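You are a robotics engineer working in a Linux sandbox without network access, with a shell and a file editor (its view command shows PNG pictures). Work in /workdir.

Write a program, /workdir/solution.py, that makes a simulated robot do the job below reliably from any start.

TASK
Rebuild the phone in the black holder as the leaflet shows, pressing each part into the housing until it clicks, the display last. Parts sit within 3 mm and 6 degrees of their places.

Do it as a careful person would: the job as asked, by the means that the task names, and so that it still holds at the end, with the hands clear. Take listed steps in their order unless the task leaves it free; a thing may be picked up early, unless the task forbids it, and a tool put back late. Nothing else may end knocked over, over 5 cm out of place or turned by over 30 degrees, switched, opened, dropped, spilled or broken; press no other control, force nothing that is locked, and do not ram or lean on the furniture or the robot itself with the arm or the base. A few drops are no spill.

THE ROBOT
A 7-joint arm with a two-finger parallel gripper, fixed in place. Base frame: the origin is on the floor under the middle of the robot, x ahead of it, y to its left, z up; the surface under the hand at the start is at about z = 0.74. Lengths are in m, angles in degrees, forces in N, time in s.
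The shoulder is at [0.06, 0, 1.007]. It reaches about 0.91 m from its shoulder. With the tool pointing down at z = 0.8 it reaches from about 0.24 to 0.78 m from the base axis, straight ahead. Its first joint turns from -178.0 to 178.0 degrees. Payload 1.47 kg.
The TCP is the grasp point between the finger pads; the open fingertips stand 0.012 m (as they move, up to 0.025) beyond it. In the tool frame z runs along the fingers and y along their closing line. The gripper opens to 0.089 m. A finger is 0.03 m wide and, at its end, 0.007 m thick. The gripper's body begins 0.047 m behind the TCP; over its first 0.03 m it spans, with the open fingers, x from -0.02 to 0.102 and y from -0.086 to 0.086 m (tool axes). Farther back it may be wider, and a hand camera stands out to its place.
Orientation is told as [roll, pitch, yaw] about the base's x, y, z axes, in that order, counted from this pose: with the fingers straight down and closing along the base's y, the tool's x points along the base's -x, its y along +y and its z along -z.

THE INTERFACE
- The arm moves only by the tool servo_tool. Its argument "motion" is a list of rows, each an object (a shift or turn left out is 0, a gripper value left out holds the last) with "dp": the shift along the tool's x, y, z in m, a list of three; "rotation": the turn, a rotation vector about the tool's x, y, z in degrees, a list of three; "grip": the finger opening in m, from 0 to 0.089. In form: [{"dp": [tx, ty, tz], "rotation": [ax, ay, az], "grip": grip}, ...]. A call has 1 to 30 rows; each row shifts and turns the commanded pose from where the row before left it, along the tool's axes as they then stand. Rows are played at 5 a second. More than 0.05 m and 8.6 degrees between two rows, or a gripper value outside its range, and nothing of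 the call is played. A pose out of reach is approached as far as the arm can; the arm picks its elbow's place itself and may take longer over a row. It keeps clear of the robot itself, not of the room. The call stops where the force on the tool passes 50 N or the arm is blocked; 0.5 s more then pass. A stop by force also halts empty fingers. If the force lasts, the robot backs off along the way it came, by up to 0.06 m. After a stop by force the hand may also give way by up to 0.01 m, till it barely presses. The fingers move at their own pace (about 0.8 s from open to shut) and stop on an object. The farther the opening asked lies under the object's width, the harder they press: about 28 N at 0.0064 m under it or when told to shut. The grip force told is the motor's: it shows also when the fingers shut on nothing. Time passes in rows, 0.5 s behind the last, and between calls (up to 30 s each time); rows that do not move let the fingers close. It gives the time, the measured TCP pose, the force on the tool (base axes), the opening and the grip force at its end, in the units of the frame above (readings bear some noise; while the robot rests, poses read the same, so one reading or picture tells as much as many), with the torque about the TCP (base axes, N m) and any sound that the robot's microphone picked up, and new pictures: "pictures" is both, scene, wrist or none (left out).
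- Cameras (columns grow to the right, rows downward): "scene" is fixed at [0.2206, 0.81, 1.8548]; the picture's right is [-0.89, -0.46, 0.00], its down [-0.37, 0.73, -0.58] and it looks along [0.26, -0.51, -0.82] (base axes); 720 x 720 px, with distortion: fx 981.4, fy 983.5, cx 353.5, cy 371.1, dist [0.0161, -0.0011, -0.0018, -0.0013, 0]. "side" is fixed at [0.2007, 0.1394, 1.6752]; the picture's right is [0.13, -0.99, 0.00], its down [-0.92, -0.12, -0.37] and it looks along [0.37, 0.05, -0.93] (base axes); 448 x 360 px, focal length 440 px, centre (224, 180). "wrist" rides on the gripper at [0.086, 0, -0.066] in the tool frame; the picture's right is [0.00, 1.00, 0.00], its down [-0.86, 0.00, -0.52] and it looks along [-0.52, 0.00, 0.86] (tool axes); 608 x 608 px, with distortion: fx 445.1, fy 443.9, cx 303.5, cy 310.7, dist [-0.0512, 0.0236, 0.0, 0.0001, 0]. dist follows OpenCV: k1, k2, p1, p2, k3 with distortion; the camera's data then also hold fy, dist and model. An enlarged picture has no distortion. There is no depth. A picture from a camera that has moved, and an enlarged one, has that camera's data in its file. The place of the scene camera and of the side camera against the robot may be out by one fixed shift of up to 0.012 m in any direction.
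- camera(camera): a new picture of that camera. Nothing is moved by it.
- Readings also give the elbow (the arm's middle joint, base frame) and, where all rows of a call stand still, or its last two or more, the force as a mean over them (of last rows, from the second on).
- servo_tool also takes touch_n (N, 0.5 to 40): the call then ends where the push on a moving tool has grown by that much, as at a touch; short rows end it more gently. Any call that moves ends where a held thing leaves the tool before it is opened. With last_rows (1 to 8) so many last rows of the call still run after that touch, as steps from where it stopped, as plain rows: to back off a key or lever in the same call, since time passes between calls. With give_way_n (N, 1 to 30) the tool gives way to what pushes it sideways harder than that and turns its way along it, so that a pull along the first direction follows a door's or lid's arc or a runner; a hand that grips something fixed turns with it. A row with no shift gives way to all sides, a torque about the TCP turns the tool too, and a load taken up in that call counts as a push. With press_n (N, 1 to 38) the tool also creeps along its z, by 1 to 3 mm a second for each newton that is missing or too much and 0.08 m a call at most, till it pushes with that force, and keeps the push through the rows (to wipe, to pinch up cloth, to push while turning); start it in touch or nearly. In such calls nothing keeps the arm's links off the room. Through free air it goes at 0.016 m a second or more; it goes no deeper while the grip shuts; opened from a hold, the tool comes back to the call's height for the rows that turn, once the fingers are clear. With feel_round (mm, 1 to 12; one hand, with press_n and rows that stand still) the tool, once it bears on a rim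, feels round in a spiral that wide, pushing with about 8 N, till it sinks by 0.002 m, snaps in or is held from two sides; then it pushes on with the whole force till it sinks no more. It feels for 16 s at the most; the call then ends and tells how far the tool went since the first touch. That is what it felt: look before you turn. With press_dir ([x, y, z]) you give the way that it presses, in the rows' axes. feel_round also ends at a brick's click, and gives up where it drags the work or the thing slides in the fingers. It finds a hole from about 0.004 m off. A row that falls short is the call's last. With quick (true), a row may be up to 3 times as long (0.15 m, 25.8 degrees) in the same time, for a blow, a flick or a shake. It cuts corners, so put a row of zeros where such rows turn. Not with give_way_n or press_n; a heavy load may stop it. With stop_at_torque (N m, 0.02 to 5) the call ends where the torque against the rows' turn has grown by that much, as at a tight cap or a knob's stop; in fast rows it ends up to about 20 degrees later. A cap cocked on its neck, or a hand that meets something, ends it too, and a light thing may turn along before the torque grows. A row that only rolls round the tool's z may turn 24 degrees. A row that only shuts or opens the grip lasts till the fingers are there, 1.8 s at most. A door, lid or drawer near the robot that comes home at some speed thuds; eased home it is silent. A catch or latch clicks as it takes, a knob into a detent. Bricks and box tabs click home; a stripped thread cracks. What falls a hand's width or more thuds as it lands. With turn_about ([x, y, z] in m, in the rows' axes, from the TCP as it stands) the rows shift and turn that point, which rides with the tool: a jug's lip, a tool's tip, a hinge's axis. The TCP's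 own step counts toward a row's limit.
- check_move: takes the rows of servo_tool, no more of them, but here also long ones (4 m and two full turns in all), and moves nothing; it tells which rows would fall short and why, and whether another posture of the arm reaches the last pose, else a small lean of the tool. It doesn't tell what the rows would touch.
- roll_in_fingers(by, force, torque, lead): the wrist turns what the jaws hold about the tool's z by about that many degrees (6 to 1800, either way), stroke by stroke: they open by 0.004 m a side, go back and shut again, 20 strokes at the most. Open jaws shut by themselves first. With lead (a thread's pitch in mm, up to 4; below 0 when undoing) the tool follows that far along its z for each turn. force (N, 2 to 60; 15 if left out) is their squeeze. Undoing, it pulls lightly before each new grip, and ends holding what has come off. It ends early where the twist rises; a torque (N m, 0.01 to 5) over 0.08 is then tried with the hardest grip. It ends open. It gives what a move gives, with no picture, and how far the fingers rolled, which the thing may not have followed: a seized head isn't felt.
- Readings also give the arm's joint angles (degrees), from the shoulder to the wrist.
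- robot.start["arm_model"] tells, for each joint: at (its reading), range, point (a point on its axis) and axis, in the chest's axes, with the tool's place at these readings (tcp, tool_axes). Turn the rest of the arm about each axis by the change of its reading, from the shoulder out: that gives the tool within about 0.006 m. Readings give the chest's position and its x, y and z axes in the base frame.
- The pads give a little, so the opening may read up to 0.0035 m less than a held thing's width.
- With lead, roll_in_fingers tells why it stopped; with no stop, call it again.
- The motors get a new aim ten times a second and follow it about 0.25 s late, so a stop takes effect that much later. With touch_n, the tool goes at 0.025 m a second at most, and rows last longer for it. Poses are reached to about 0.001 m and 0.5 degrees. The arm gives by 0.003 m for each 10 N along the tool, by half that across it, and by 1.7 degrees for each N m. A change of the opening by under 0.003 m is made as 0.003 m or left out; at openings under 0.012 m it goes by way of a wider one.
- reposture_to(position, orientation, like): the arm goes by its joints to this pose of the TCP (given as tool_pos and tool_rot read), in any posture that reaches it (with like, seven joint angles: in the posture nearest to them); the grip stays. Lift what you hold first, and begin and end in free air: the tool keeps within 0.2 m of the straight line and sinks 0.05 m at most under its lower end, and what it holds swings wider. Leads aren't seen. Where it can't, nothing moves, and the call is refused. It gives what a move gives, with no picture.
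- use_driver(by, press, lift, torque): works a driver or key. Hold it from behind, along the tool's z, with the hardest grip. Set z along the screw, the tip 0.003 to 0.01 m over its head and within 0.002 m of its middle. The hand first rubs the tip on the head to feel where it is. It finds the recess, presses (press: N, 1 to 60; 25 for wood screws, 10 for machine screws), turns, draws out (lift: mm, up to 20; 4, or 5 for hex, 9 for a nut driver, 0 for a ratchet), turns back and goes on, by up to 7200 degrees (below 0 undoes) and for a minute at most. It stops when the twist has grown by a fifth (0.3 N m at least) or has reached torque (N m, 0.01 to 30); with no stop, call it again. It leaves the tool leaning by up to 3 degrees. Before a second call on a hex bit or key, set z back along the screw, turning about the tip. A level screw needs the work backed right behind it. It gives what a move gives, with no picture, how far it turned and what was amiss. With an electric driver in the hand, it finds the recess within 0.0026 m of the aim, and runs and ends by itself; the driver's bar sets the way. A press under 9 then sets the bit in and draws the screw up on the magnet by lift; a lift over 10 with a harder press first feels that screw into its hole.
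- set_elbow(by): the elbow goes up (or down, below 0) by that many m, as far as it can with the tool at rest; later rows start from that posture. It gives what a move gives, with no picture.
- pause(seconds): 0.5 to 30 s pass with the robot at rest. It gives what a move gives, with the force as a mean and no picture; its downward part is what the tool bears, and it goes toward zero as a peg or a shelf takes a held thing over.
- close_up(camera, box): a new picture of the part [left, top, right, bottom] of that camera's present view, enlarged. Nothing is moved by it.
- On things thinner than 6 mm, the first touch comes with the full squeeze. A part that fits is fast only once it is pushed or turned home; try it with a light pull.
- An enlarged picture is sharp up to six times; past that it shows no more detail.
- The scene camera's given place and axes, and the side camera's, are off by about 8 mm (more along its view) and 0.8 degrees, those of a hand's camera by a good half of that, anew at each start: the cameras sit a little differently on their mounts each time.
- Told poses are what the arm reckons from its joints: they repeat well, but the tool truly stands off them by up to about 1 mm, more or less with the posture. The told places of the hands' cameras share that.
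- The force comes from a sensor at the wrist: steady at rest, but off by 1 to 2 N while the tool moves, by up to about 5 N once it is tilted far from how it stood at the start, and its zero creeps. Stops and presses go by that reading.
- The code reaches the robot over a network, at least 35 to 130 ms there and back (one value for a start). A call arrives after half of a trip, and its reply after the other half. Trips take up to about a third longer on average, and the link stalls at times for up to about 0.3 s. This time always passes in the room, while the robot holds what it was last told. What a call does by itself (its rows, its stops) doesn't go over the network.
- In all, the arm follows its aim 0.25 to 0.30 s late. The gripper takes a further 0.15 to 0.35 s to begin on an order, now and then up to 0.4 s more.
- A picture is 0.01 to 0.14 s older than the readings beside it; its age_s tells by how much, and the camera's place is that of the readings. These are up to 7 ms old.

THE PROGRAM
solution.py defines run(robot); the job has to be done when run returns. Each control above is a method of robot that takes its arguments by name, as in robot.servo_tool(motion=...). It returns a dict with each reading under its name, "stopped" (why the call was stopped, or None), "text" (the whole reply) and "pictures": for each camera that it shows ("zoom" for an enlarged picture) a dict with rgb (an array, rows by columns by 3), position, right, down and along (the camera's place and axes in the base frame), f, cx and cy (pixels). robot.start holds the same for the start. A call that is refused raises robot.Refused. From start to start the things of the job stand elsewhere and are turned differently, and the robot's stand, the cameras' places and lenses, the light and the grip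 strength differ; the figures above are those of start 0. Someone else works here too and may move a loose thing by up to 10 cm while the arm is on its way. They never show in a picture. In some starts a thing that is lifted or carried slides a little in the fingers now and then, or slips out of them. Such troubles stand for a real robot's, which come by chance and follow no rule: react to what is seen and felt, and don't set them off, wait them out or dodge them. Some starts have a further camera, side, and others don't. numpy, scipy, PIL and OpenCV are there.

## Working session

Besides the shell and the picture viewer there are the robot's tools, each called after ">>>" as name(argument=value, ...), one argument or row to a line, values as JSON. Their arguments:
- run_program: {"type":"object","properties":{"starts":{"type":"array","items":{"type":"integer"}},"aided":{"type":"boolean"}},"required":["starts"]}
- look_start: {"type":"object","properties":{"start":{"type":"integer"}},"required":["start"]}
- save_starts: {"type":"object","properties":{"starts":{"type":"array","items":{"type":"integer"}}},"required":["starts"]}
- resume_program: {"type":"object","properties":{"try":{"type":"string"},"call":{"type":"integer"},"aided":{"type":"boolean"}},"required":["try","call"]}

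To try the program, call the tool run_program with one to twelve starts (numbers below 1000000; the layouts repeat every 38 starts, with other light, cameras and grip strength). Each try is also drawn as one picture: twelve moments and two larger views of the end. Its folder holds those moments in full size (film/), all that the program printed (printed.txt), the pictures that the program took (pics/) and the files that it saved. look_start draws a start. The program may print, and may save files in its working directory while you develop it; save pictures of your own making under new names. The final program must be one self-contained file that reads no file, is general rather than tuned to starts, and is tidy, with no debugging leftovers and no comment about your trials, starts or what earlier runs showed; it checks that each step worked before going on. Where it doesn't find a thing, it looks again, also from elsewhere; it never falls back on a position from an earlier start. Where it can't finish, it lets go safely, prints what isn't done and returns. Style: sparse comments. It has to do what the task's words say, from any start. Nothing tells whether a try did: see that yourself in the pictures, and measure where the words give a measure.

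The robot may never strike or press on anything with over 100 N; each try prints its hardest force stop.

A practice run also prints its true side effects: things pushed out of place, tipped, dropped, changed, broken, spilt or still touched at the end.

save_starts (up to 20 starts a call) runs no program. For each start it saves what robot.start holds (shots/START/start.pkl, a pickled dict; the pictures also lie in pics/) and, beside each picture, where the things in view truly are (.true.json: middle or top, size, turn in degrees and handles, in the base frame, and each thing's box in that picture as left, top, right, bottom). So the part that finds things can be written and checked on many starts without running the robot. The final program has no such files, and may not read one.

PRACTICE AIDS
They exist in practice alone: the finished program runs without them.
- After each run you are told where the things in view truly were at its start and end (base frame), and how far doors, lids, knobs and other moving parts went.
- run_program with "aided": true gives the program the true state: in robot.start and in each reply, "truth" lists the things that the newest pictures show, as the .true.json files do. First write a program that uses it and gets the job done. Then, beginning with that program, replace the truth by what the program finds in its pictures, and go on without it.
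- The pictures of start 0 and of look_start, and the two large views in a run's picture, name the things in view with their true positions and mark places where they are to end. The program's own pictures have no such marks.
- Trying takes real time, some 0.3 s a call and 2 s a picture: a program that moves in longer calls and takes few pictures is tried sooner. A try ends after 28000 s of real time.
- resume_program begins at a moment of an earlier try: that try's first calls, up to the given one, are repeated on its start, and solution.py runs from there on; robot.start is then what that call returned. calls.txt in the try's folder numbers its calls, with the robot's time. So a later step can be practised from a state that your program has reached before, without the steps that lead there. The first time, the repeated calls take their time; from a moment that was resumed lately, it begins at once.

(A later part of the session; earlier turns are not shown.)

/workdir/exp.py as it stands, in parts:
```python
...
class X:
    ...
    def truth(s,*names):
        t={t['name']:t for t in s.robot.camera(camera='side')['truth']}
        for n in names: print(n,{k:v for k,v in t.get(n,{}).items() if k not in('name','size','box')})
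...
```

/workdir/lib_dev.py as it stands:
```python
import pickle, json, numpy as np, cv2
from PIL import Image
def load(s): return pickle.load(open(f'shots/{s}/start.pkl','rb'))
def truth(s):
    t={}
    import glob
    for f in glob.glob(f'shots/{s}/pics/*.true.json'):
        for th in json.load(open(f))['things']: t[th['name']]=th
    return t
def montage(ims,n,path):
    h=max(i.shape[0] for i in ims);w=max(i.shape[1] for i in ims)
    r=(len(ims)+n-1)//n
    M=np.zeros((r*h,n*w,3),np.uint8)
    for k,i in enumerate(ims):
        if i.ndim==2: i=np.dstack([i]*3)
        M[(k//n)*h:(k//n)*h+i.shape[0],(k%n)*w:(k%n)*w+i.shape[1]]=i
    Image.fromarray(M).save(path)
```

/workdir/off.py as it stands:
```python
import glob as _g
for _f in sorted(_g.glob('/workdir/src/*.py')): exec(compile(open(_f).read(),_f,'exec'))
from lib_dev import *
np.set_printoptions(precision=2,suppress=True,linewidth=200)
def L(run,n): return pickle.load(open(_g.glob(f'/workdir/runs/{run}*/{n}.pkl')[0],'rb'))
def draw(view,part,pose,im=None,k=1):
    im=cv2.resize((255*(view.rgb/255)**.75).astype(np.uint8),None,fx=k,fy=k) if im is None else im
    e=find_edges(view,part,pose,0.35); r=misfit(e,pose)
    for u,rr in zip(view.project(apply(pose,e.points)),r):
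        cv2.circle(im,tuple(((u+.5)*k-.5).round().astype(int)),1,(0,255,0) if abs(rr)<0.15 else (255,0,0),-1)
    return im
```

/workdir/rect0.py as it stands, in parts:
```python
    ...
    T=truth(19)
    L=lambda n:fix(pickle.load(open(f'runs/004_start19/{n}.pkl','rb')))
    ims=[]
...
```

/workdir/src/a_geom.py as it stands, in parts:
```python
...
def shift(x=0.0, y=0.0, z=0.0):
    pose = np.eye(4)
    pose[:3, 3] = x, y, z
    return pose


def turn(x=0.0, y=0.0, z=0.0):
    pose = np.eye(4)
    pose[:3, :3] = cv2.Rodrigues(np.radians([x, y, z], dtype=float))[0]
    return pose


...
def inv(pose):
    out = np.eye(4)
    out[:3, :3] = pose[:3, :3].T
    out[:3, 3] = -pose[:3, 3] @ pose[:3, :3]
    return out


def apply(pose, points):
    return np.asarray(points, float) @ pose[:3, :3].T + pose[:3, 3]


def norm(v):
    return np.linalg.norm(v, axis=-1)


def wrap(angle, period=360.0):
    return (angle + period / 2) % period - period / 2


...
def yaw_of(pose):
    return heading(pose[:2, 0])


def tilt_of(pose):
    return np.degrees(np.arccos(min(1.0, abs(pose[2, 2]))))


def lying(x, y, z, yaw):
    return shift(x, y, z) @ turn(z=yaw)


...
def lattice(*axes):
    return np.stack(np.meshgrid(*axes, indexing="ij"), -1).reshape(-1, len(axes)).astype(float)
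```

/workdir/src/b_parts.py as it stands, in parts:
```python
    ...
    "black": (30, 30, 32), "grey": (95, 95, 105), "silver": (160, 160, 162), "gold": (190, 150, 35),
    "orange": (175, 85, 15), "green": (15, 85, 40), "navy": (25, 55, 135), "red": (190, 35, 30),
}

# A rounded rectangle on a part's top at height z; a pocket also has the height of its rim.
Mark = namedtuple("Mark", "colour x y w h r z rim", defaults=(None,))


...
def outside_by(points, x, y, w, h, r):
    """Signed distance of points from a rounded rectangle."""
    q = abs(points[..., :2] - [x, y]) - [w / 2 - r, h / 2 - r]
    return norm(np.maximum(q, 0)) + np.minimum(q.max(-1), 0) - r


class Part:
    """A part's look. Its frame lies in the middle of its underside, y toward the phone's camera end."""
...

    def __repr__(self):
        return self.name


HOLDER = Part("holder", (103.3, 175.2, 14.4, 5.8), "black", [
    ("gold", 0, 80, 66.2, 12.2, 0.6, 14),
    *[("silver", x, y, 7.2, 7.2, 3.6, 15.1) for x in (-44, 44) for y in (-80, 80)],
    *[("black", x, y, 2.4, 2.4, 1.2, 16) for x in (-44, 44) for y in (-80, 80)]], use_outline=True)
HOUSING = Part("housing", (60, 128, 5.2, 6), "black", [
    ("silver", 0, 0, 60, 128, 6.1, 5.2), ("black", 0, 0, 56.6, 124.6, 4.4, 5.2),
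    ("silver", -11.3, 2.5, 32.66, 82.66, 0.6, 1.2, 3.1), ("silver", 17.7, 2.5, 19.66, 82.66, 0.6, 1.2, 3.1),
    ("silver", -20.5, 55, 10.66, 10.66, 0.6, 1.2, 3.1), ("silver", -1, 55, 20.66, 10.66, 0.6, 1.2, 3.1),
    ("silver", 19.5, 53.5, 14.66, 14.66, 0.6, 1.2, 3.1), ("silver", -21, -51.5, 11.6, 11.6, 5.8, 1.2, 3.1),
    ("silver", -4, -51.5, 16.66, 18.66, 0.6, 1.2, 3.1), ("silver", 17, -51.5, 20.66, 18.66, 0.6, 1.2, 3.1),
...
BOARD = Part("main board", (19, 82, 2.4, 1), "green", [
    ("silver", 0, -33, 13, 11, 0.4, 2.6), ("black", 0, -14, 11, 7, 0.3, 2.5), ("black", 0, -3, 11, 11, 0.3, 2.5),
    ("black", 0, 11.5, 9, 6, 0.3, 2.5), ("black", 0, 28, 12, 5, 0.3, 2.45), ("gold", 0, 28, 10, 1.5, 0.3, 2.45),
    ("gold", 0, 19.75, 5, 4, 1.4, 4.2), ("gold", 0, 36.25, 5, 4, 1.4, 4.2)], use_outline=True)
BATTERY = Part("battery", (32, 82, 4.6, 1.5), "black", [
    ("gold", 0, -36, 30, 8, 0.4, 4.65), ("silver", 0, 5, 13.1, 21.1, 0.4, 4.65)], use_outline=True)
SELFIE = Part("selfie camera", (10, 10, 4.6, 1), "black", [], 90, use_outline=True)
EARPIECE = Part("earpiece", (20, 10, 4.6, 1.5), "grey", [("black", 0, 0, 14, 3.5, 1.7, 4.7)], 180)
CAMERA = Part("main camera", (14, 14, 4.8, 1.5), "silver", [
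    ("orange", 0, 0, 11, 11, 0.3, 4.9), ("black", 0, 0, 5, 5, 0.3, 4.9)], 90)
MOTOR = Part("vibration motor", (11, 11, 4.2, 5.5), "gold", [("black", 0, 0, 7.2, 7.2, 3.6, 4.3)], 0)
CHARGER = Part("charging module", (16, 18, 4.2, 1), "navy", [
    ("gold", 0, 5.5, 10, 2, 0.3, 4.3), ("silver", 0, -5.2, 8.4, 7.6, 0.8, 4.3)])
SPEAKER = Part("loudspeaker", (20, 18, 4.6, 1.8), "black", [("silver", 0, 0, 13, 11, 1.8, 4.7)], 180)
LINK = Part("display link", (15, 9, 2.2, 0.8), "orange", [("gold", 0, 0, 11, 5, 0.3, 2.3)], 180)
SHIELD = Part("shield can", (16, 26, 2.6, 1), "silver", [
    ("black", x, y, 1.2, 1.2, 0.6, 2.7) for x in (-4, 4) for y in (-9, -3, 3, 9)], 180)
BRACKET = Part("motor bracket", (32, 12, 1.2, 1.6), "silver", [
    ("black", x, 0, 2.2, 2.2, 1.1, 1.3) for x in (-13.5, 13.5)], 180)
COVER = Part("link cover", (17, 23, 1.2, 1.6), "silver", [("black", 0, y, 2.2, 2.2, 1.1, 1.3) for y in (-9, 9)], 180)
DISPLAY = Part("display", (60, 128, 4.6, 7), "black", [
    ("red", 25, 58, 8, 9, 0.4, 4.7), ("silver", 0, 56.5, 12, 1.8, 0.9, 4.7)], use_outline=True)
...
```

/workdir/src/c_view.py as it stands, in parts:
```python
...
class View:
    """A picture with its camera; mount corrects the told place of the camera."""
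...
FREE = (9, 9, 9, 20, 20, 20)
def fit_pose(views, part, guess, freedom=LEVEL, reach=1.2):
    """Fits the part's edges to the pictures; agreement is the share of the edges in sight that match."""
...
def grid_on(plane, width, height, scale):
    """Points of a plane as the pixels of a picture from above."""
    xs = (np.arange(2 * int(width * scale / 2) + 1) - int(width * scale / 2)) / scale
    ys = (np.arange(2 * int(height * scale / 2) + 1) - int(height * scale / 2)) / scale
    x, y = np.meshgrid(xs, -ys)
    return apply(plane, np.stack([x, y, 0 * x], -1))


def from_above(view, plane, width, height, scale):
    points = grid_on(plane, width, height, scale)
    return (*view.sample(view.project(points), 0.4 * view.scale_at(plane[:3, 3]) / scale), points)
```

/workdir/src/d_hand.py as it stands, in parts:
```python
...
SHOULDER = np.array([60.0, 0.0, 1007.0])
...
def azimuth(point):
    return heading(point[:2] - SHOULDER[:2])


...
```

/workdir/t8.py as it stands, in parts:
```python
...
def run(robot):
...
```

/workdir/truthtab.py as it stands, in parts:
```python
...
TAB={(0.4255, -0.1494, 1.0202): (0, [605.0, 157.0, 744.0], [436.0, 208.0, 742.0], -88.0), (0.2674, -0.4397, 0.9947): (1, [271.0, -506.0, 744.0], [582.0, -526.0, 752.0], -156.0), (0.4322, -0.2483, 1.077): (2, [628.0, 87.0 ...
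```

View /workdir/m.png

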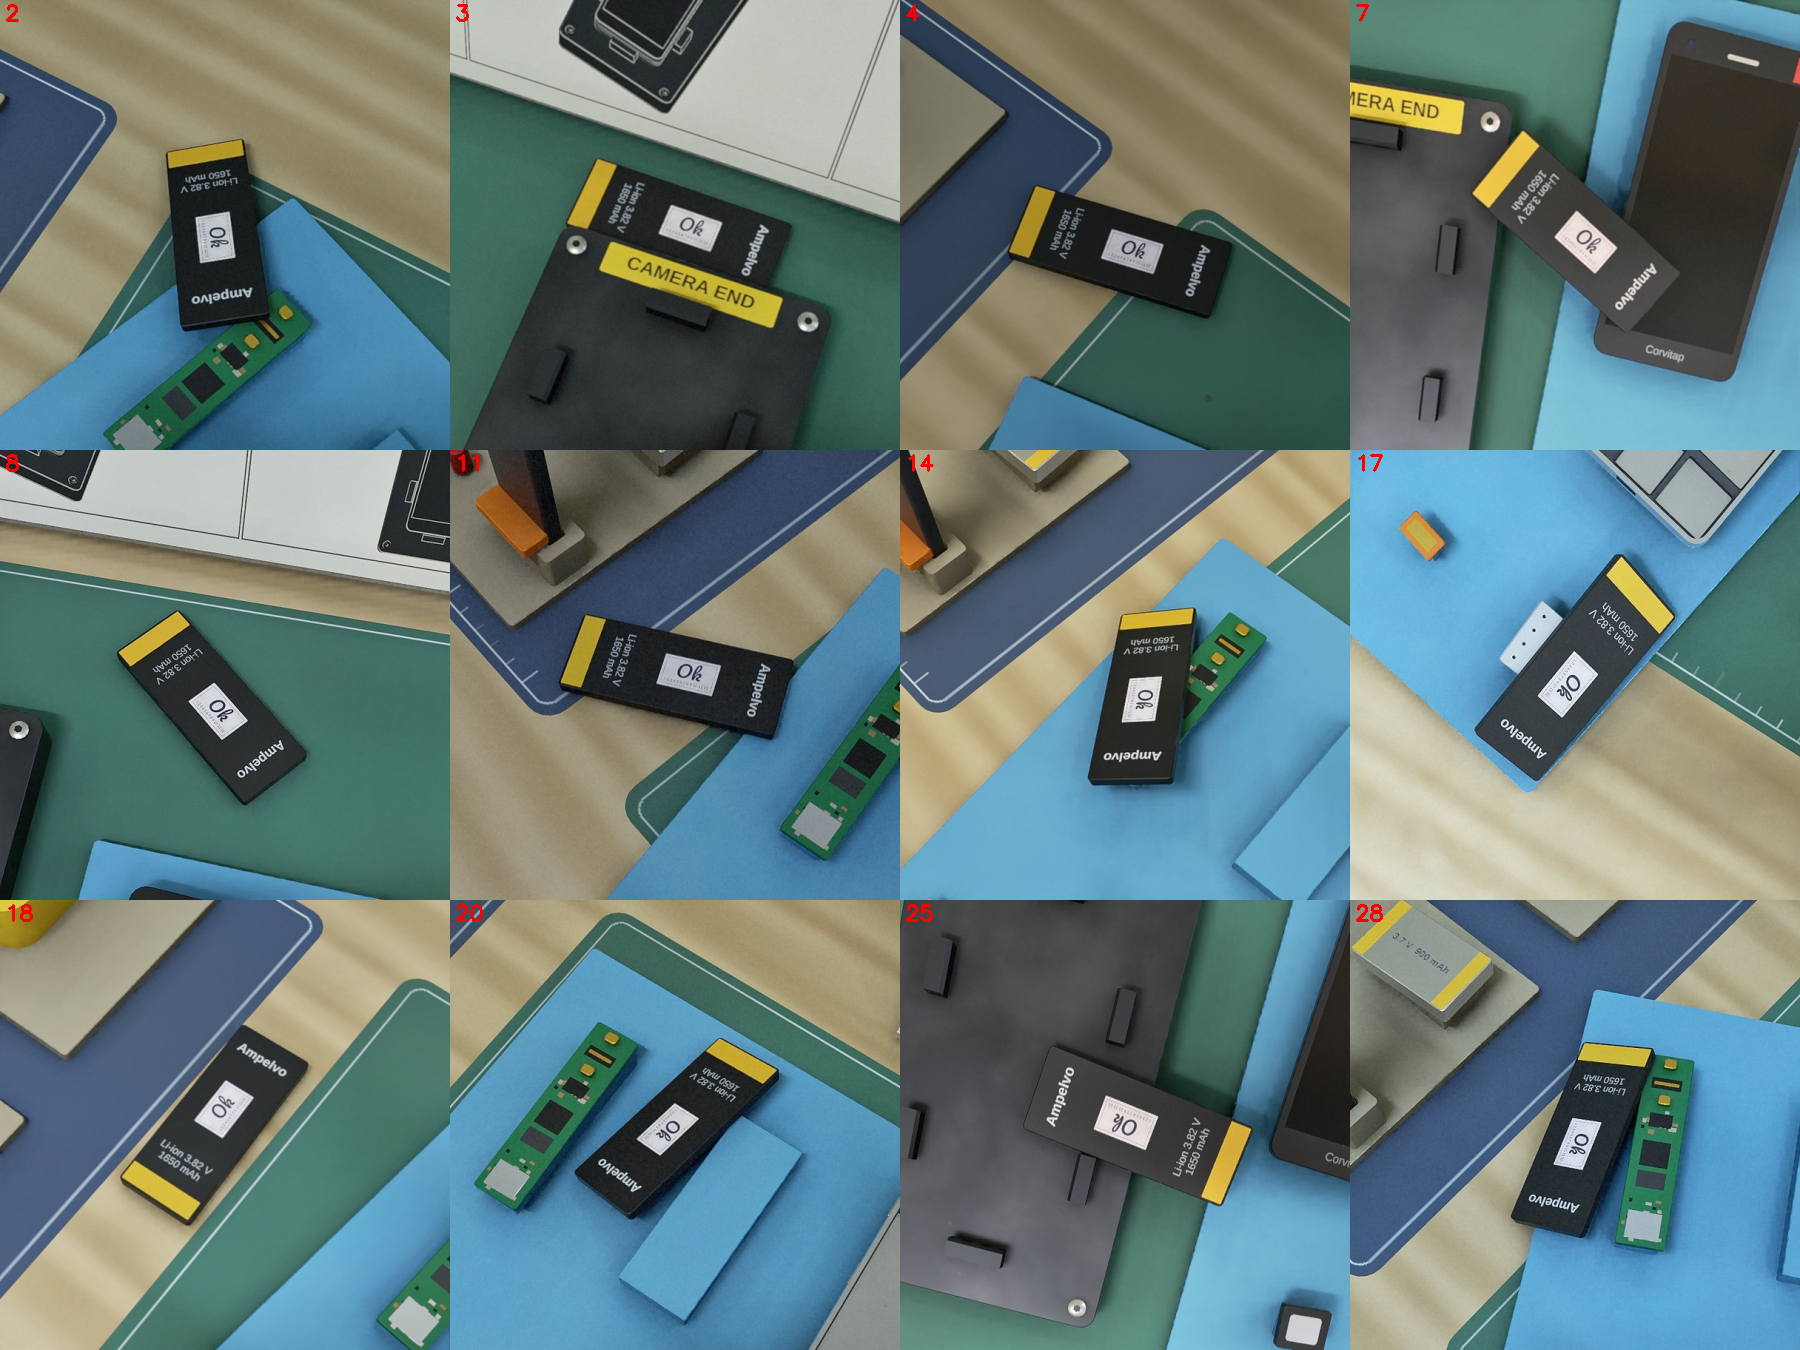

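```bash
cd /workdir && python - <<'EOF'
from off import *
t=truth(2)
for k,v in t.items(): print(k,{a:b for a,b in v.items() if a not in ('name','box')})
s=load(2); print({k:(v if k not in('pictures','text','arm_model') else '..') for k,v in s.items()}); print(s['arm_model'])
EOF
```

```text
phone housing {'centre': [0.672, 0.243, 0.755], 'size': [0.06, 0.128, 0.005], 'yaw': -109.0, 'tilt': 0, 'foot_top_z': [0.752, 0.757]}
main board {'centre': [0.733, 0.385, 0.754], 'size': [0.019, 0.082, 0.005], 'yaw': -109.0, 'tilt': 0, 'foot_top_z': [0.752, 0.757]}
flat battery {'centre': [0.786, 0.413, 0.75], 'size': [0.032, 0.082, 0.005], 'yaw': 126.0, 'tilt': 11, 'foot_top_z': [0.74, 0.761]}
main camera {'centre': [0.701, -0.145, 0.754], 'size': [0.014, 0.014, 0.005], 'yaw': -77.0, 'tilt': 0, 'foot_top_z': [0.752, 0.757]}
earpiece {'centre': [0.632, -0.153, 0.754], 'size': [0.02, 0.01, 0.005], 'yaw': -87.0, 'tilt': 0, 'foot_top_z': [0.752, 0.757]}
selfie camera {'centre': [0.708, -0.2, 0.754], 'size': [0.01, 0.01, 0.005], 'yaw': -88.0, 'tilt': 0, 'foot_top_z': [0.752, 0.757]}
loudspeaker {'centre': [0.538, -0.083, 0.754], 'size': [0.02, 0.018, 0.005], 'yaw': -78.0, 'tilt': 0, 'foot_top_z': [0.752, 0.757]}
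charging module {'centre': [0.546, -0.153, 0.754], 'size': [0.016, 0.018, 0.004], 'yaw': -89.0, 'tilt': 0, 'foot_top_z': [0.752, 0.756]}
vibration motor {'centre': [0.638, -0.208, 0.754], 'size': [0.011, 0.011, 0.004], 'yaw': -83.0, 'tilt': 0, 'foot_top_z': [0.752, 0.756]}
shield can {'centre': [0.552, 0.278, 0.753], 'size': [0.016, 0.026, 0.003], 'yaw': -107.0, 'tilt': 0, 'foot_top_z': [0.752, 0.755]}
display link {'centre': [0.572, 0.33, 0.753], 'size': [0.015, 0.009, 0.002], 'yaw': -116.0, 'tilt': 0, 'foot_top_z': [0.752, 0.754]}
link cover {'centre': [0.592, 0.381, 0.752], 'size': [0.017, 0.023, 0.001], 'yaw': -108.0, 'tilt': 0, 'foot_top_z': [0.752, 0.753]}
motor bracket {'centre': [0.613, 0.437, 0.752], 'size': [0.032, 0.012, 0.001], 'yaw': -115.0, 'tilt': 0, 'foot_top_z': [0.752, 0.753]}
display panel {'centre': [0.662, -0.067, 0.752], 'size': [0.06, 0.128, 0.005], 'yaw': -85.0, 'tilt': 0, 'foot_top_z': [0.75, 0.754]}
green wide plug {'centre': [0.482, -0.463, 0.744], 'size': [0.016, 0.009, 0.044], 'yaw': -90.0, 'tilt': 90, 'foot_top_z': [0.74, 0.749]}
small parts board {'centre': [0.625, -0.134, 0.746], 'size': [0.22, 0.25, 0.012], 'yaw': -83.0, 'tilt': 0, 'foot_top_z': [0.74, 0.752]}
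{'stopped': None, 'text': '..', 'time_s': 0.0, 'tool_pos': [0.4322, -0.2483, 1.077], 'tool_rot': [0.0, 0.0, 0.2], 'ft_force': [0.0, 0.0, 0.0], 'moment': [0.0, 0.0, 0.0], 'grip_width': 0.0887, 'finger_force': 0.0, 'joint angles': [-36.1, -6.2, 2.2, 105.7, 0.2, 80.5, 145.9], 'elbow': [0.078, -0.0111, 1.304], 'chest position': [-0.0001, 0.0001, 1.0071], 'chest axes': [[1.0, 0.0004, 0.0], [-0.0004, 1.0, 0.0], [0.0, 0.0, 1.0]], 'pictures': '..', 'arm_model': '..'}
{'at': [-36.06, -6.15, 2.19, 105.66, 0.21, 80.49, 145.92], 'range': [[-175.0, 175.0], [-116.0, 118.0], [-175.0, 175.0], [-3.0, 181.0], [-175.0, 175.0], [-95.0, 178.0], [-175.0, 175.0]], 'point': [[0.06, 0.0, 0.0], [0.06, 0.0, 0.0], [0.0346, 0.0185, 0.2913], [0.078, -0.0106, 0.2969], [0.3691, -0.206, 0.3168], [0.3691, -0.206, 0.3168], [0.4321, -0.2484, 0.2198]], 'axis': [[0.0, 0.0, 1.0], [0.5886, 0.8084, 0.0], [-0.0867, 0.0631, 0.9942], [0.5575, 0.8302, -0.0041], [0.8184, -0.5504, -0.1652], [0.558, 0.8298, -0.0005], [-0.0002, -0.0005, -1.0]], 'slides': [False, False, False, False, False, False, False], 'tcp': [0.4321, -0.2485, 0.07], 'tool_axes': [[-1.0, -0.0029, 0.0002], [-0.0029, 1.0, -0.0005], [-0.0002, -0.0005, -1.0]]}
```

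```bash
cd /workdir && python - <<'EOF'
from off import *
exec(open('truthtab.py').read())
T={v[0]:v for v in TAB.values()}
print('s  holder r az relyaw | battery r, along-vs-radial, tilt, z, holder-frame xy | r of housing board bracket display selfie | rel yaw housing board bracket display')
for s in range(38):
    t=truth(s); _,C,B,yaw=T[s]; C=np.array(C)
    def rr(n):
        if n not in t: return (0,0)
        p=np.array(t[n]['centre'])*1000; return int(norm(p[:2]-SHOULDER[:2])), int(wrap(t[n]['yaw']+90-azimuth(p)))
    b=t.get('flat battery'); 
    H=lying(*C,yaw)
    print(s,int(norm(C[:2]-SHOULDER[:2])),int(azimuth(C)),int(wrap(yaw+90-azimuth(C))),'|',rr('flat battery'),b and b['tilt'],b and int(b['centre'][2]*1000),apply(inv(H),B)[:2].round(),'|',*[rr(n) for n in ['phone housing','main board','motor bracket','display panel','selfie camera','loudspeaker']])
EOF
```

```text
s  holder r az relyaw | battery r, along-vs-radial, tilt, z, holder-frame xy | r of housing board bracket display selfie | rel yaw housing board bracket display
0 567 16 -14 | (429, -106) 0 742 [ -57. -167.] | (688, -25) (777, -35) (682, -48) (569, 0) (617, 8) (443, 6)
1 548 -67 1 | (741, -169) 10 752 [-276.  145.] | (668, -13) (728, -24) (618, -36) (607, 0) (656, 8) (482, 7)
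2 574 8 -27 | (835, -173) 11 750 [-360.   43.] | (658, -40) (775, -48) (704, -63) (605, 11) (678, 19) (485, 21)
3 533 -61 -47 | (709, -111) 0 742 [-55. 188.] | (650, -55) (787, -61) (742, -76) (556, -32) (528, -20) (450, -33)
4 503 25 -7 | (864, -108) 0 742 [-243.  308.] | (673, -11) (729, -23) (616, -34) (509, -39) (467, -26) (415, -42)
5 571 -76 -12 | (354, -136) 0 742 [ -65. -258.] | (657, -19) (733, -30) (631, -43) (594, 12) (670, 20) (475, 24)
6 554 24 -5 | (648, -97) 12 750 [-323.  -26.] | (678, -15) (743, -26) (634, -36) (579, -15) (593, -4) (459, -11)
7 545 -70 -16 | (611, -131) 0 757 [91. 85.] | (614, -29) (712, -40) (625, -54) (622, -9) (651, 0) (498, -4)
8 587 27 -30 | (721, -141) 0 742 [129. 195.] | (680, -35) (787, -44) (707, -57) (576, -15) (591, -4) (455, -12)
9 602 19 -8 | (641, -48) 14 751 [-228.  -37.] | (741, -17) (810, -27) (703, -39) (624, -10) (648, -1) (500, -5)
10 510 -9 9 | (622, 68) 3 744 [-377.   45.] | (655, -4) (695, -17) (576, -28) (601, 10) (670, 18) (479, 20)
11 487 -67 -9 | (723, -106) 3 745 [-349.  104.] | (616, -18) (691, -30) (590, -43) (536, -31) (512, -19) (429, -32)
12 564 -2 -19 | (642, 102) 6 751 [-304. -120.] | (593, -34) (701, -44) (623, -59) (658, -3) (697, 4) (533, 3)
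13 540 -74 -13 | (632, 0) 3 744 [-339.  -97.] | (688, -24) (774, -34) (678, -47) (589, -11) (613, -1) (465, -6)
14 491 22 -13 | (708, 174) 20 756 [-321.   79.] | (617, -25) (708, -36) (617, -50) (515, -7) (551, 4) (391, -1)
15 537 8 -29 | (561, 64) 0 746 [-240. -223.] | (576, -45) (699, -53) (640, -69) (611, -1) (657, 7) (486, 6)
16 595 23 -44 | (466, -31) 0 742 [   7. -201.] | (667, -57) (806, -62) (764, -77) (608, -10) (633, 0) (484, -5)
17 506 14 -24 | (517, 139) 24 752 [-125.  -68.] | (630, -35) (737, -44) (657, -59) (549, -26) (539, -14) (436, -25)
18 593 14 -20 | (826, -34) 0 742 [-368.   40.] | (681, -27) (772, -37) (680, -50) (562, 28) (665, 34) (460, 43)
19 524 -14 17 | (373, 72) 0 742 [-115. -130.] | (624, 2) (647, -11) (522, -21) (590, 26) (690, 32) (486, 40)
20 568 14 -11 | (775, 136) 16 750 [-300.  100.] | (691, -25) (779, -35) (684, -48) (567, 16) (649, 24) (451, 28)
21 525 -68 -29 | (686, -42) 0 746 [-301.  -59.] | (638, -41) (755, -49) (687, -64) (571, -9) (599, 0) (447, -4)
22 568 7 -2 | (622, 153) 6 751 [-259.  -15.] | (645, -13) (706, -25) (597, -36) (649, -4) (688, 4) (524, 2)
23 506 18 6 | (511, 106) 3 744 [-307.  -55.] | (651, -5) (693, -18) (575, -29) (606, -24) (596, -14) (492, -23)
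24 612 23 7 | (711, 32) 17 751 [-214.   92.] | (741, -1) (772, -14) (650, -22) (653, -17) (660, -8) (533, -13)
25 513 23 -2 | (561, 69) 0 756 [84. 45.] | (630, -11) (688, -24) (576, -36) (612, -7) (644, 2) (488, -1)
26 489 -74 7 | (544, -59) 7 751 [-266.   20.] | (589, -6) (637, -20) (521, -32) (528, -16) (541, -4) (407, -13)
27 550 19 3 | (716, 126) 0 757 [-278.  125.] | (684, -7) (731, -19) (615, -30) (563, 15) (645, 23) (447, 27)
28 575 11 20 | (755, 158) 20 751 [-327.  207.] | (734, 4) (749, -7) (622, -15) (639, -5) (673, 3) (514, 0)
29 581 13 13 | (578, -90) 0 757 [114. -45.] | (689, 3) (708, -9) (583, -18) (631, -6) (665, 2) (506, 0)
30 559 16 -29 | (695, 170) 8 752 [-263.  -45.] | (673, -38) (786, -46) (710, -61) (602, -16) (614, -6) (482, -12)
31 527 1 -7 | (701, 147) 6 745 [-382.   14.] | (609, -23) (693, -34) (597, -48) (590, 7) (656, 16) (468, 17)
32 508 -75 10 | (483, 143) 5 746 [-187.  -27.] | (645, 0) (676, -13) (554, -24) (527, -2) (571, 7) (402, 4)
33 593 27 -38 | (692, 54) 14 753 [-231. -119.] | (692, -45) (816, -52) (754, -66) (599, -27) (584, -16) (488, -26)
34 507 -69 -2 | (692, 135) 0 742 [-387.   53.] | (640, -11) (697, -23) (585, -35) (524, 0) (577, 10) (400, 8)
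35 562 20 -19 | (486, 143) 0 742 [ -4. -83.] | (653, -25) (740, -36) (645, -49) (580, -11) (605, 0) (456, -6)
36 595 22 -20 | (761, -102) 13 752 [-223.   70.] | (653, -29) (752, -38) (664, -53) (648, -2) (691, 5) (523, 4)
37 488 22 3 | (662, -134) 4 745 [-344.   96.] | (670, -8) (720, -20) (604, -32) (552, -36) (516, -25) (454, -38)
```

```bash
cd /workdir && cat >> off.py <<'EOF'
NAMES={'phone housing':HOUSING,'main board':BOARD,'flat battery':BATTERY,'main camera':CAMERA,'earpiece':EARPIECE,'selfie camera':SELFIE,'loudspeaker':SPEAKER,'charging module':CHARGER,'vibration motor':MOTOR,'shield can':SHIELD,'display link':LINK,'link cover':COVER,'motor bracket':BRACKET,'display panel':DISPLAY}
def P16(s,n): return pickle.load(open(f'/workdir/runs/016_start{s}/{n}.pkl','rb'))
S16=[2,3,4,7,8,11,14,17,18,20,25,28]
def tposes(s):
    return {NAMES[n]:lying(t['centre'][0]*1000,t['centre'][1]*1000,t['centre'][2]*1000-NAMES[n].thick/2 if t['tilt'] else t['foot_top_z'][0]*1000,t['yaw']) for n,t in truth(s%38).items() if n in NAMES}
EOF
cat > v2.py <<'EOF'
from off import *
ims=[]
for s in S16:
    T=tposes(s)
    for p in [SELFIE,EARPIECE,CAMERA,MOTOR,CHARGER,SPEAKER,LINK,SHIELD,BRACKET,COVER]:
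        v=View(P16(s,'left' if p in(LINK,SHIELD,BRACKET,COVER) else 'right'))
        im,c,_=from_above(v,T[p]@shift(z=p.thick),44,44,2.5)
        ims.append(im.astype(np.uint8))
ims=[ims[j*10+i] for i in range(10) for j in range(12)]
montage(ims,12,'m.png')
EOF
python v2.py
```

```text
(no output)
```

View /workdir/m.png

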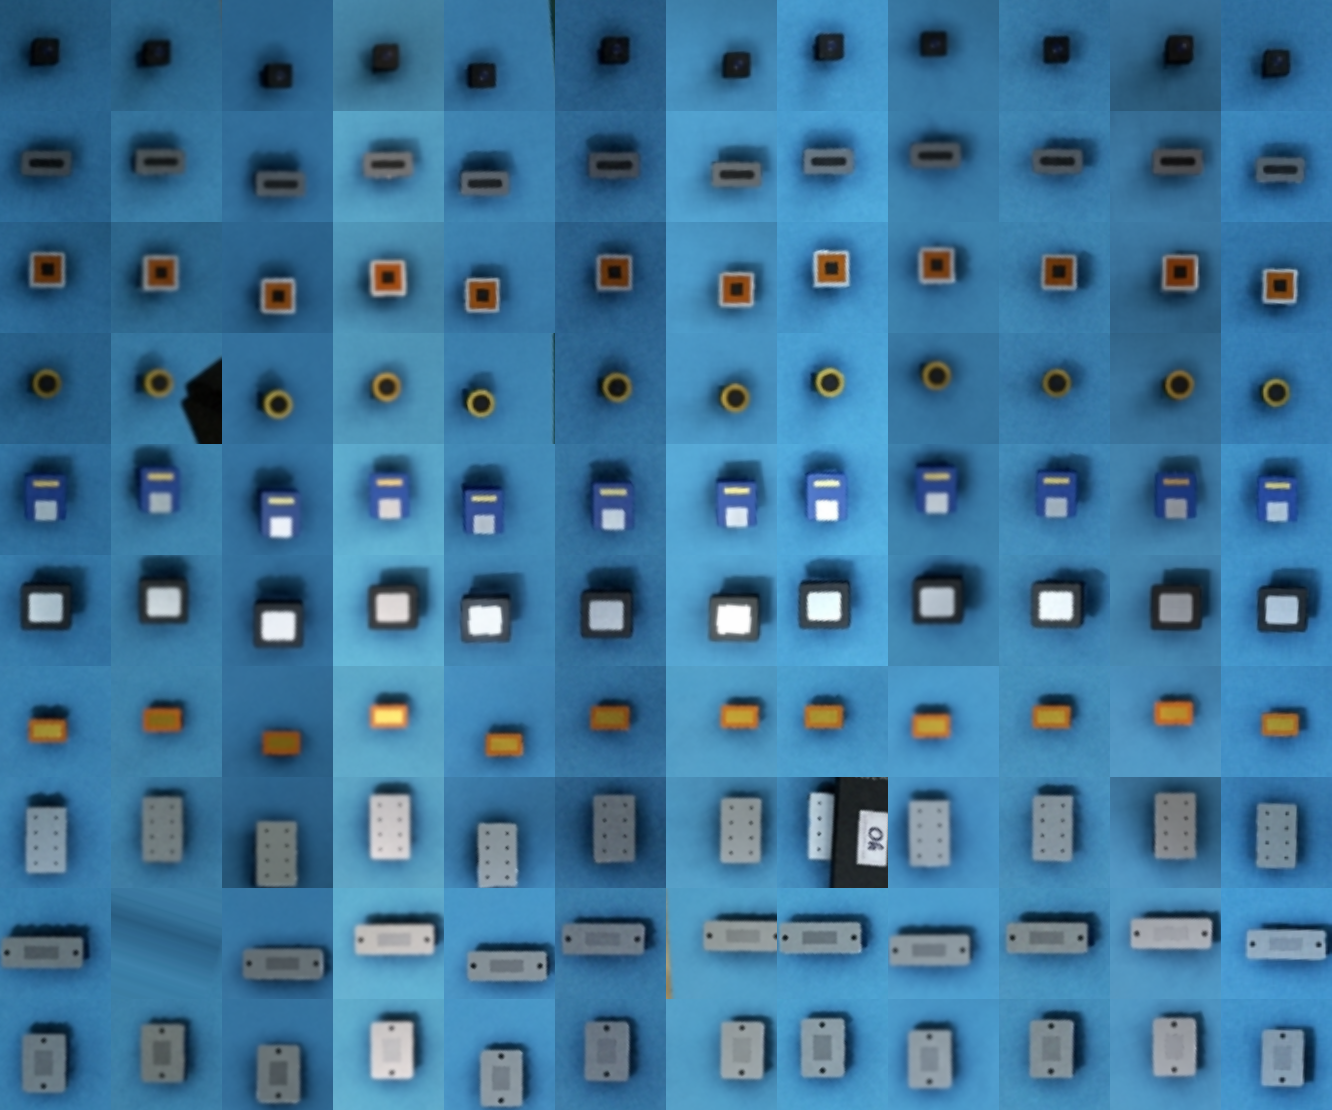

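```bash
cd /workdir && ls runs/013*/*.pkl runs/014*/*.pkl runs/015*/*.pkl | sed 's/.*runs.//; s/_start19//; s/.pkl//' | tr '\n' ' '; python - <<'EOF'
from off import *
import glob
def F(n):
    f=sorted(glob.glob(f'runs/01[345]*/{n}.pkl'))[-1]; return pickle.load(open(f,'rb'))
ims=[cv2.resize(F(n)['rgb'],(450,450),interpolation=cv2.INTER_AREA) for n in ['sel0','sel1','sel4','lnk4','cov4','covw','dis0','dis4']]
montage([(255*(i/255)**.6).astype(np.uint8) for i in ims],4,'m.png')
EOF
```

```text
013/b0 013/b1 013/b3 013/b4 013/b5 014/bat0 014/bat1 014/bat3 014/bat4 014/bat5 014/sel0 014/sel1 015/brk0 015/brk1 015/brk3 015/brk4 015/brk5 015/brkh 015/brkw 015/cam0 015/cam1 015/cam3 015/cam4 015/cam5 015/camh 015/camw 015/chg0 015/chg1 015/chg3 015/chg4 015/chg5 015/chgh 015/chgw 015/cov0 015/cov1 015/cov3 015/cov4 015/cov5 015/covh 015/covw 015/dis0 015/dis1 015/dis3 015/dis4 015/dis5 015/dish 015/ear0 015/ear1 015/ear3 015/ear4 015/ear5 015/earh 015/earw 015/lnk0 015/lnk1 015/lnk3 015/lnk4 015/lnk5 015/lnkh 015/lnkw 015/mot0 015/mot1 015/mot3 015/mot4 015/mot5 015/moth 015/motw 015/sel0 015/sel1 015/sel3 015/sel4 015/sel5 015/selh 015/selw 015/shd0 015/shd1 015/shd3 015/shd4 015/shd5 015/shdh 015/shdw 015/spk0 015/spk1 015/spk3 015/spk4 015/spk5 015/spkh 015/spkw 
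```

View /workdir/m.png

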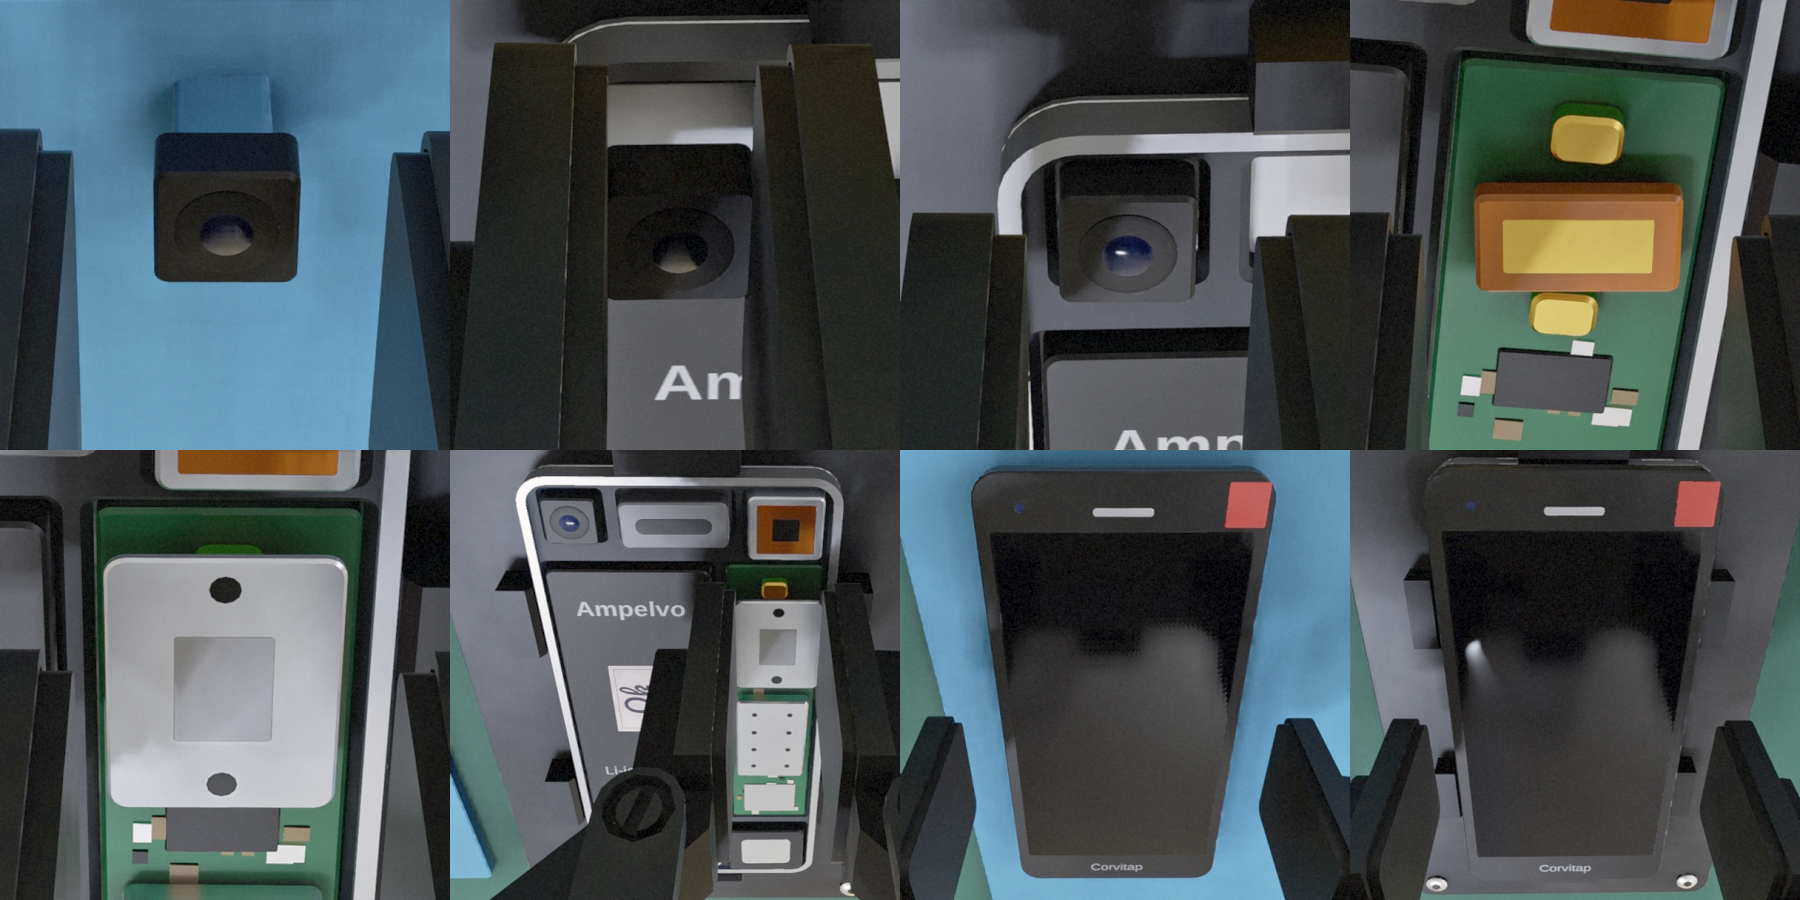

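```bash
cd /workdir && python - <<'EOF'
import re
p=open('src/b_parts.py').read()
p=p.replace('LINK = Part("display link", (15, 9, 2.2, 0.8), "orange", [("gold", 0, 0, 11, 5, 0.3, 2.3)], 180)','LINK = Part("display link", (15, 9, 2, 0.8), "orange", [("gold", 0, 0, 11, 5, 0.3, 2.1)], 180)')
p=p.replace('(32, 12, 1.2, 1.6)','(32, 12, 0.8, 1.6)').replace('(17, 23, 1.2, 1.6)','(17, 23, 0.8, 1.6)').replace('2.2, 2.2, 1.1, 1.3)','2.2, 2.2, 1.1, 0.9)')
p=p.replace('''    def __repr__(self):
        return self.name
''','''    def __repr__(self):
        return self.name

    def corners(self, pose, margin=0.0):
        x, y = self.w / 2 + margin, self.h / 2 + margin
        return apply(pose, lattice([-x, x], [-y, y], [0, self.thick]))
''')
open('src/b_parts.py','w').write(p)
EOF
cat >> src/c_view.py <<'EOF'

def ramp(value, zero, one):
    return np.clip((value - zero) / (one - zero), 0, 1)


def likeness(rgb):
    """For each colour, how well each pixel shows it."""
    hue, sat, val = cv2.split(cv2.cvtColor(rgb, cv2.COLOR_RGB2HSV))
    plain = ramp(sat, 0.40, 0.28)
    like = {"black": ramp(val, 115, 75) * ramp(sat * val, 40, 24), "silver": plain * ramp(val, 65, 90),
            "grey": plain * ramp(val, 40, 58) * ramp(val, 200, 160)}
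    for name, (centre, spread, least) in HUES.items():
        like[name] = ramp(abs(wrap(hue - centre)), spread + 6, spread) * ramp(sat, least - 0.12, least) * ramp(val, 25, 45)
    return like


def stencils(part, yaw, scale):
    """Where a picture from above shows each of the part's colours, and the ring round the part."""
    border = 3 / scale
    points = grid_on(turn(z=-yaw), 2 * (part.radius + border), 2 * (part.radius + border), scale)
    edge = outside_by(points, 0, 0, part.w, part.h, part.r)
    areas = {part.colour: edge < -0.3 / scale}
    for mark in part.marks:
        distance = outside_by(points, *mark[1:6]) * scale
        areas = {colour: area & (distance > 0.3) for colour, area in areas.items()}
        if min(mark.w, mark.h) * scale > 3:
            areas[mark.colour] = areas.get(mark.colour, False) | (distance < -0.3)
    areas["ring"] = (edge > 0.5 / scale) & (edge < border)
    return {colour: np.float32(area / area.sum()) for colour, area in areas.items()}


def search(view, part, guess, radius, yaws, scale, count=1):
    """The poses near the guess at which the picture best shows the part's colours, each with its score."""
    size = 2 * (radius + part.radius) + 8 / scale
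    rgb, clear, points = from_above(view, guess @ shift(z=part.thick), size, size, scale)
    like = {colour: np.where(clear, image, np.float32(0.3)) for colour, image in likeness(rgb).items()}
    places = apply(inv(guess), points)[..., :2]
    best, best_yaw = np.zeros(clear.shape), np.zeros(clear.shape)
    for yaw in yaws:
        areas = stencils(part, yaw, scale)
        score = 1 - 0.6 * cv2.filter2D(like[part.colour], -1, areas.pop("ring"))
        for colour, area in areas.items():
            score *= np.maximum(cv2.filter2D(like[colour], -1, area), 0.01) ** (1 / len(areas))
        best_yaw[score > best] = yaw
        best = np.maximum(best, score)
    best *= abs(places).max(-1) <= radius + 0.01
    hits = []
    for _ in range(count):
        at = np.unravel_index(best.argmax(), best.shape)
        hits.append((best[at], guess @ lying(*places[at], 0, best_yaw[at])))
        best *= norm(places - places[at]) > min(part.w, part.h) / 2
    return hits


def candidates(view, part, guess, radius, count):
    step = 5 if part.big else 10
    yaws = np.arange(0, max(part.period, 1), step) - part.period // (2 * step) * step
    scale = np.clip(36 / part.radius, 0.5, 2)
    return [pose for score, pose in search(view, part, guess, radius, yaws, scale, count) if score > 0.45]


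Sighting = namedtuple("Sighting", "quality pose")


def examine(view, part, guess, freedom):
    """Fits the part from a rough pose; the quality tells how well both edges and colours match."""
    scale = min(60 / part.radius, 4)
    pose = search(view, part, guess, 4, np.arange(-6, 7, 2) if part.period else [0], scale)[0][1]
    fit = fit_pose([view], part, pose, freedom, 4 if part.big else 1.2)
    if part.big:
        fit = fit_pose([view], part, fit.pose, freedom, 1.5)
    return Sighting(fit.agreement * min(2 * fit.visible, 1) * search(view, part, fit.pose, 0, [0], scale)[0][0], fit.pose)

EOF
python - <<'EOF'
p=open('/workdir/src/b_parts.py').read()
p=p.replace('''"red": (190, 35, 30),
}
''','''"red": (190, 35, 30),
}
# Hue, its spread and the least saturation.
HUES = {"gold": (48, 12, 0.5), "orange": (26, 12, 0.6), "green": (145, 20, 0.55), "navy": (230, 11, 0.45),
        "red": (2, 12, 0.5), "blue": (203, 11, 0.36)}
''')
open('/workdir/src/b_parts.py','w').write(p)
EOF
cat > v3.py <<'EOF'
from off import *
import time,collections
R=collections.defaultdict(list)
t0=time.time()
for s in S16:
    T=tposes(s)
    for side in ('left','right'):
        v=View(P16(s,side)); left=[HOUSING,LINK,SHIELD,BRACKET,COVER]
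        c=T[LINK if side=='left' else EARPIECE][:3,3]
        for p in NAMES.values():
            if p in (BATTERY,BOARD): continue
            step = 5 if p.big else 10
            yaws = np.arange(0, max(p.period, 1), step)
            H=search(v,p,lying(c[0],c[1],752,0),200,yaws,np.clip(36/p.radius,.5,2),2)
            for sc,pose in H:
                R[p,norm(pose[:2,3]-T[p][:2,3])<16].append(round(sc,2))
print(time.time()-t0)
for p in NAMES.values():
    if (p,True) in R: print(p,np.array(sorted(R[p,True])[-12:]),np.array(sorted(R[p,False])[-4:]))
for s in S16:
    T=tposes(s); v=View(P16(s,'bat')); b=T[BATTERY][:3,3]
    C=candidates(v,BATTERY,lying(b[0],b[1],746,0),60,2)
    print(s,[(round(e.quality,2),round(tilt_of(e.pose)),round(yaw_of(e.pose))) for e in (examine(v,BATTERY,c,FREE) for c in C)],truth(s)['flat battery']['tilt'],round(yaw_of(T[BATTERY])),end=' | ')
    for n in ('over','cal0','cal1','cal2'):
        v=View(P16(s,n)); c=(T[HOUSING][:3,3]+T[DISPLAY][:3,3])/2
        C=candidates(v,HOLDER,lying(c[0],c[1],740,0),200,2)
        print([float(round(e.quality,2)) for e in (examine(v,HOLDER,c,FREE) for c in C)],end=' ')
    print()
EOF
python v3.py
```

```text
Still running in the background as job /tmp/bash_jobs.1000/cf7349b828fd (pid 3066).
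```

```bash
cd /workdir && kill -- -$(cat /tmp/bash_jobs.1000/cf7349b828fd/pid); cat /tmp/bash_jobs.1000/cf7349b828fd/stdout; cat > v4.py <<'EOF'
from off import *
import cProfile,pstats
T=tposes(2); v=View(P16(2,'right')); c=T[EARPIECE][:3,3]
cProfile.run("print(candidates(v,CHARGER,lying(c[0],c[1],752,0),200,2))",'/tmp/p')
pstats.Stats('/tmp/p').sort_stats('tottime').print_stats(6)
EOF
timeout 100 python v4.py
```

```text
477.0818462371826
housing [0.67 0.73 0.87 0.89 0.89 0.91 0.91 0.92 0.93 0.95 0.95 0.97] [0.58 0.59 0.59 0.59]
main camera [0.51 0.64 0.67 0.69 0.7  0.72 0.79 0.81 0.81 0.81 0.82 0.83] [0.31 0.31 0.32 0.35]
earpiece [0.82 0.88 0.9  0.9  0.9  0.91 0.91 0.91 0.92 0.92 0.97 0.97] [0.84 0.84 0.84 0.85]
selfie camera [0.82 0.86 0.87 0.87 0.88 0.88 0.9  0.9  0.92 0.92 0.93 0.93] [0.92 0.97 0.98 0.98]
loudspeaker [0.63 0.67 0.8  0.8  0.82 0.82 0.82 0.84 0.84 0.86 0.87 0.88] [0.65 0.65 0.65 0.68]
vibration motor [0.55 0.56 0.59 0.59 0.63 0.63 0.66 0.68 0.69 0.79 0.79 0.8 ] [0.46 0.49 0.51 0.57]
shield can [0.87 0.91 0.91 0.93 0.95 0.95 0.95 0.96 0.98 0.99 0.99] [0.83 0.84 0.84 0.84]
display link [0.73 0.79 0.85 0.85 0.87 0.87 0.88 0.89 0.9  0.91 0.92 0.93] [0.44 0.46 0.51 0.55]
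link cover [0.78 0.83 0.84 0.84 0.89 0.89 0.92 0.92 0.96] [0.78 0.79 0.8  0.82]
motor bracket [0.69 0.77 0.78 0.78 0.9  0.91] [0.73 0.77 0.8  0.83]
display [0.92 0.93 0.93 0.95 0.96 0.96 0.97 0.99 0.99 0.99 0.99 1.  ] [0.54 0.55 0.56 0.62]
2 [(np.float64(0.68), 11, 126)] 11 126 | [0.49] [0.31] [0.61] [0.63] 
3 [(np.float64(0.53), 2, 88)] 0 89 | [0.42] [] [] [0.43, 0.32] 
4 [(np.float64(0.45), 3, -158)] 0 -159 | [] [] [] [] 
7 [(np.float64(0.41), 2, 58)] 0 58 | [0.55, 0.14] [0.68] [0.59] [0.64] 
8 [(np.float64(0.63), 0, 139)] 0 139 | [0.41] [] [0.47] [0.44] 
11 [(np.float64(0.64), 3, 123), (np.float64(0.09), 3, 84)] 3 123 | [] [] [] [] 
14 [(np.float64(0.74), 20, 131)] 20 132 | [0.52] [] [] [0.48] 
17 [(np.float64(0.85), 24, 80), (np.float64(0.08), 6, 56)] 24 80 | [0.67] [] [] [] 
18 [(np.float64(0.79), 1, -87)] 0 -87 | [0.48] [0.56] [0.6] [0.68] 
20 [(np.float64(0.72), 16, 82)] 16 82 | [0.54] [0.62] [0.64] [0.71] 
25 [(np.float64(0.45), 2, -7)] 0 -6 | [] [0.4] [] [0.48] 
28 [(np.float64(0.72), 20, 110)] 20 110 | [0.54] [0.68] [0.72] [0.7] 
[]
Thu Dec 24 10:25:21 2026    /tmp/p

         5060 function calls in 4.773 seconds

   Ordered by: internal time
   List reduced from 86 to 6 due to restriction <6>

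   ncalls  tottime  percall  cumtime  percall filename:lineno(function)
      144    4.146    0.029    4.146    0.029 {filter2D}
        1    0.302    0.302    4.771    4.771 /workdir/src/c_view.py:158(search)
      363    0.071    0.000    0.071    0.000 {method 'reduce' of 'numpy.ufunc' objects}
       40    0.056    0.001    0.056    0.001 /workdir/src/a_geom.py:45(apply)
        1    0.054    0.054    0.065    0.065 /workdir/src/c_view.py:18(project)
        6    0.041    0.007    0.041    0.007 /workdir/src/a_geom.py:53(wrap)

bash: kill: (-3066) - No such process
```

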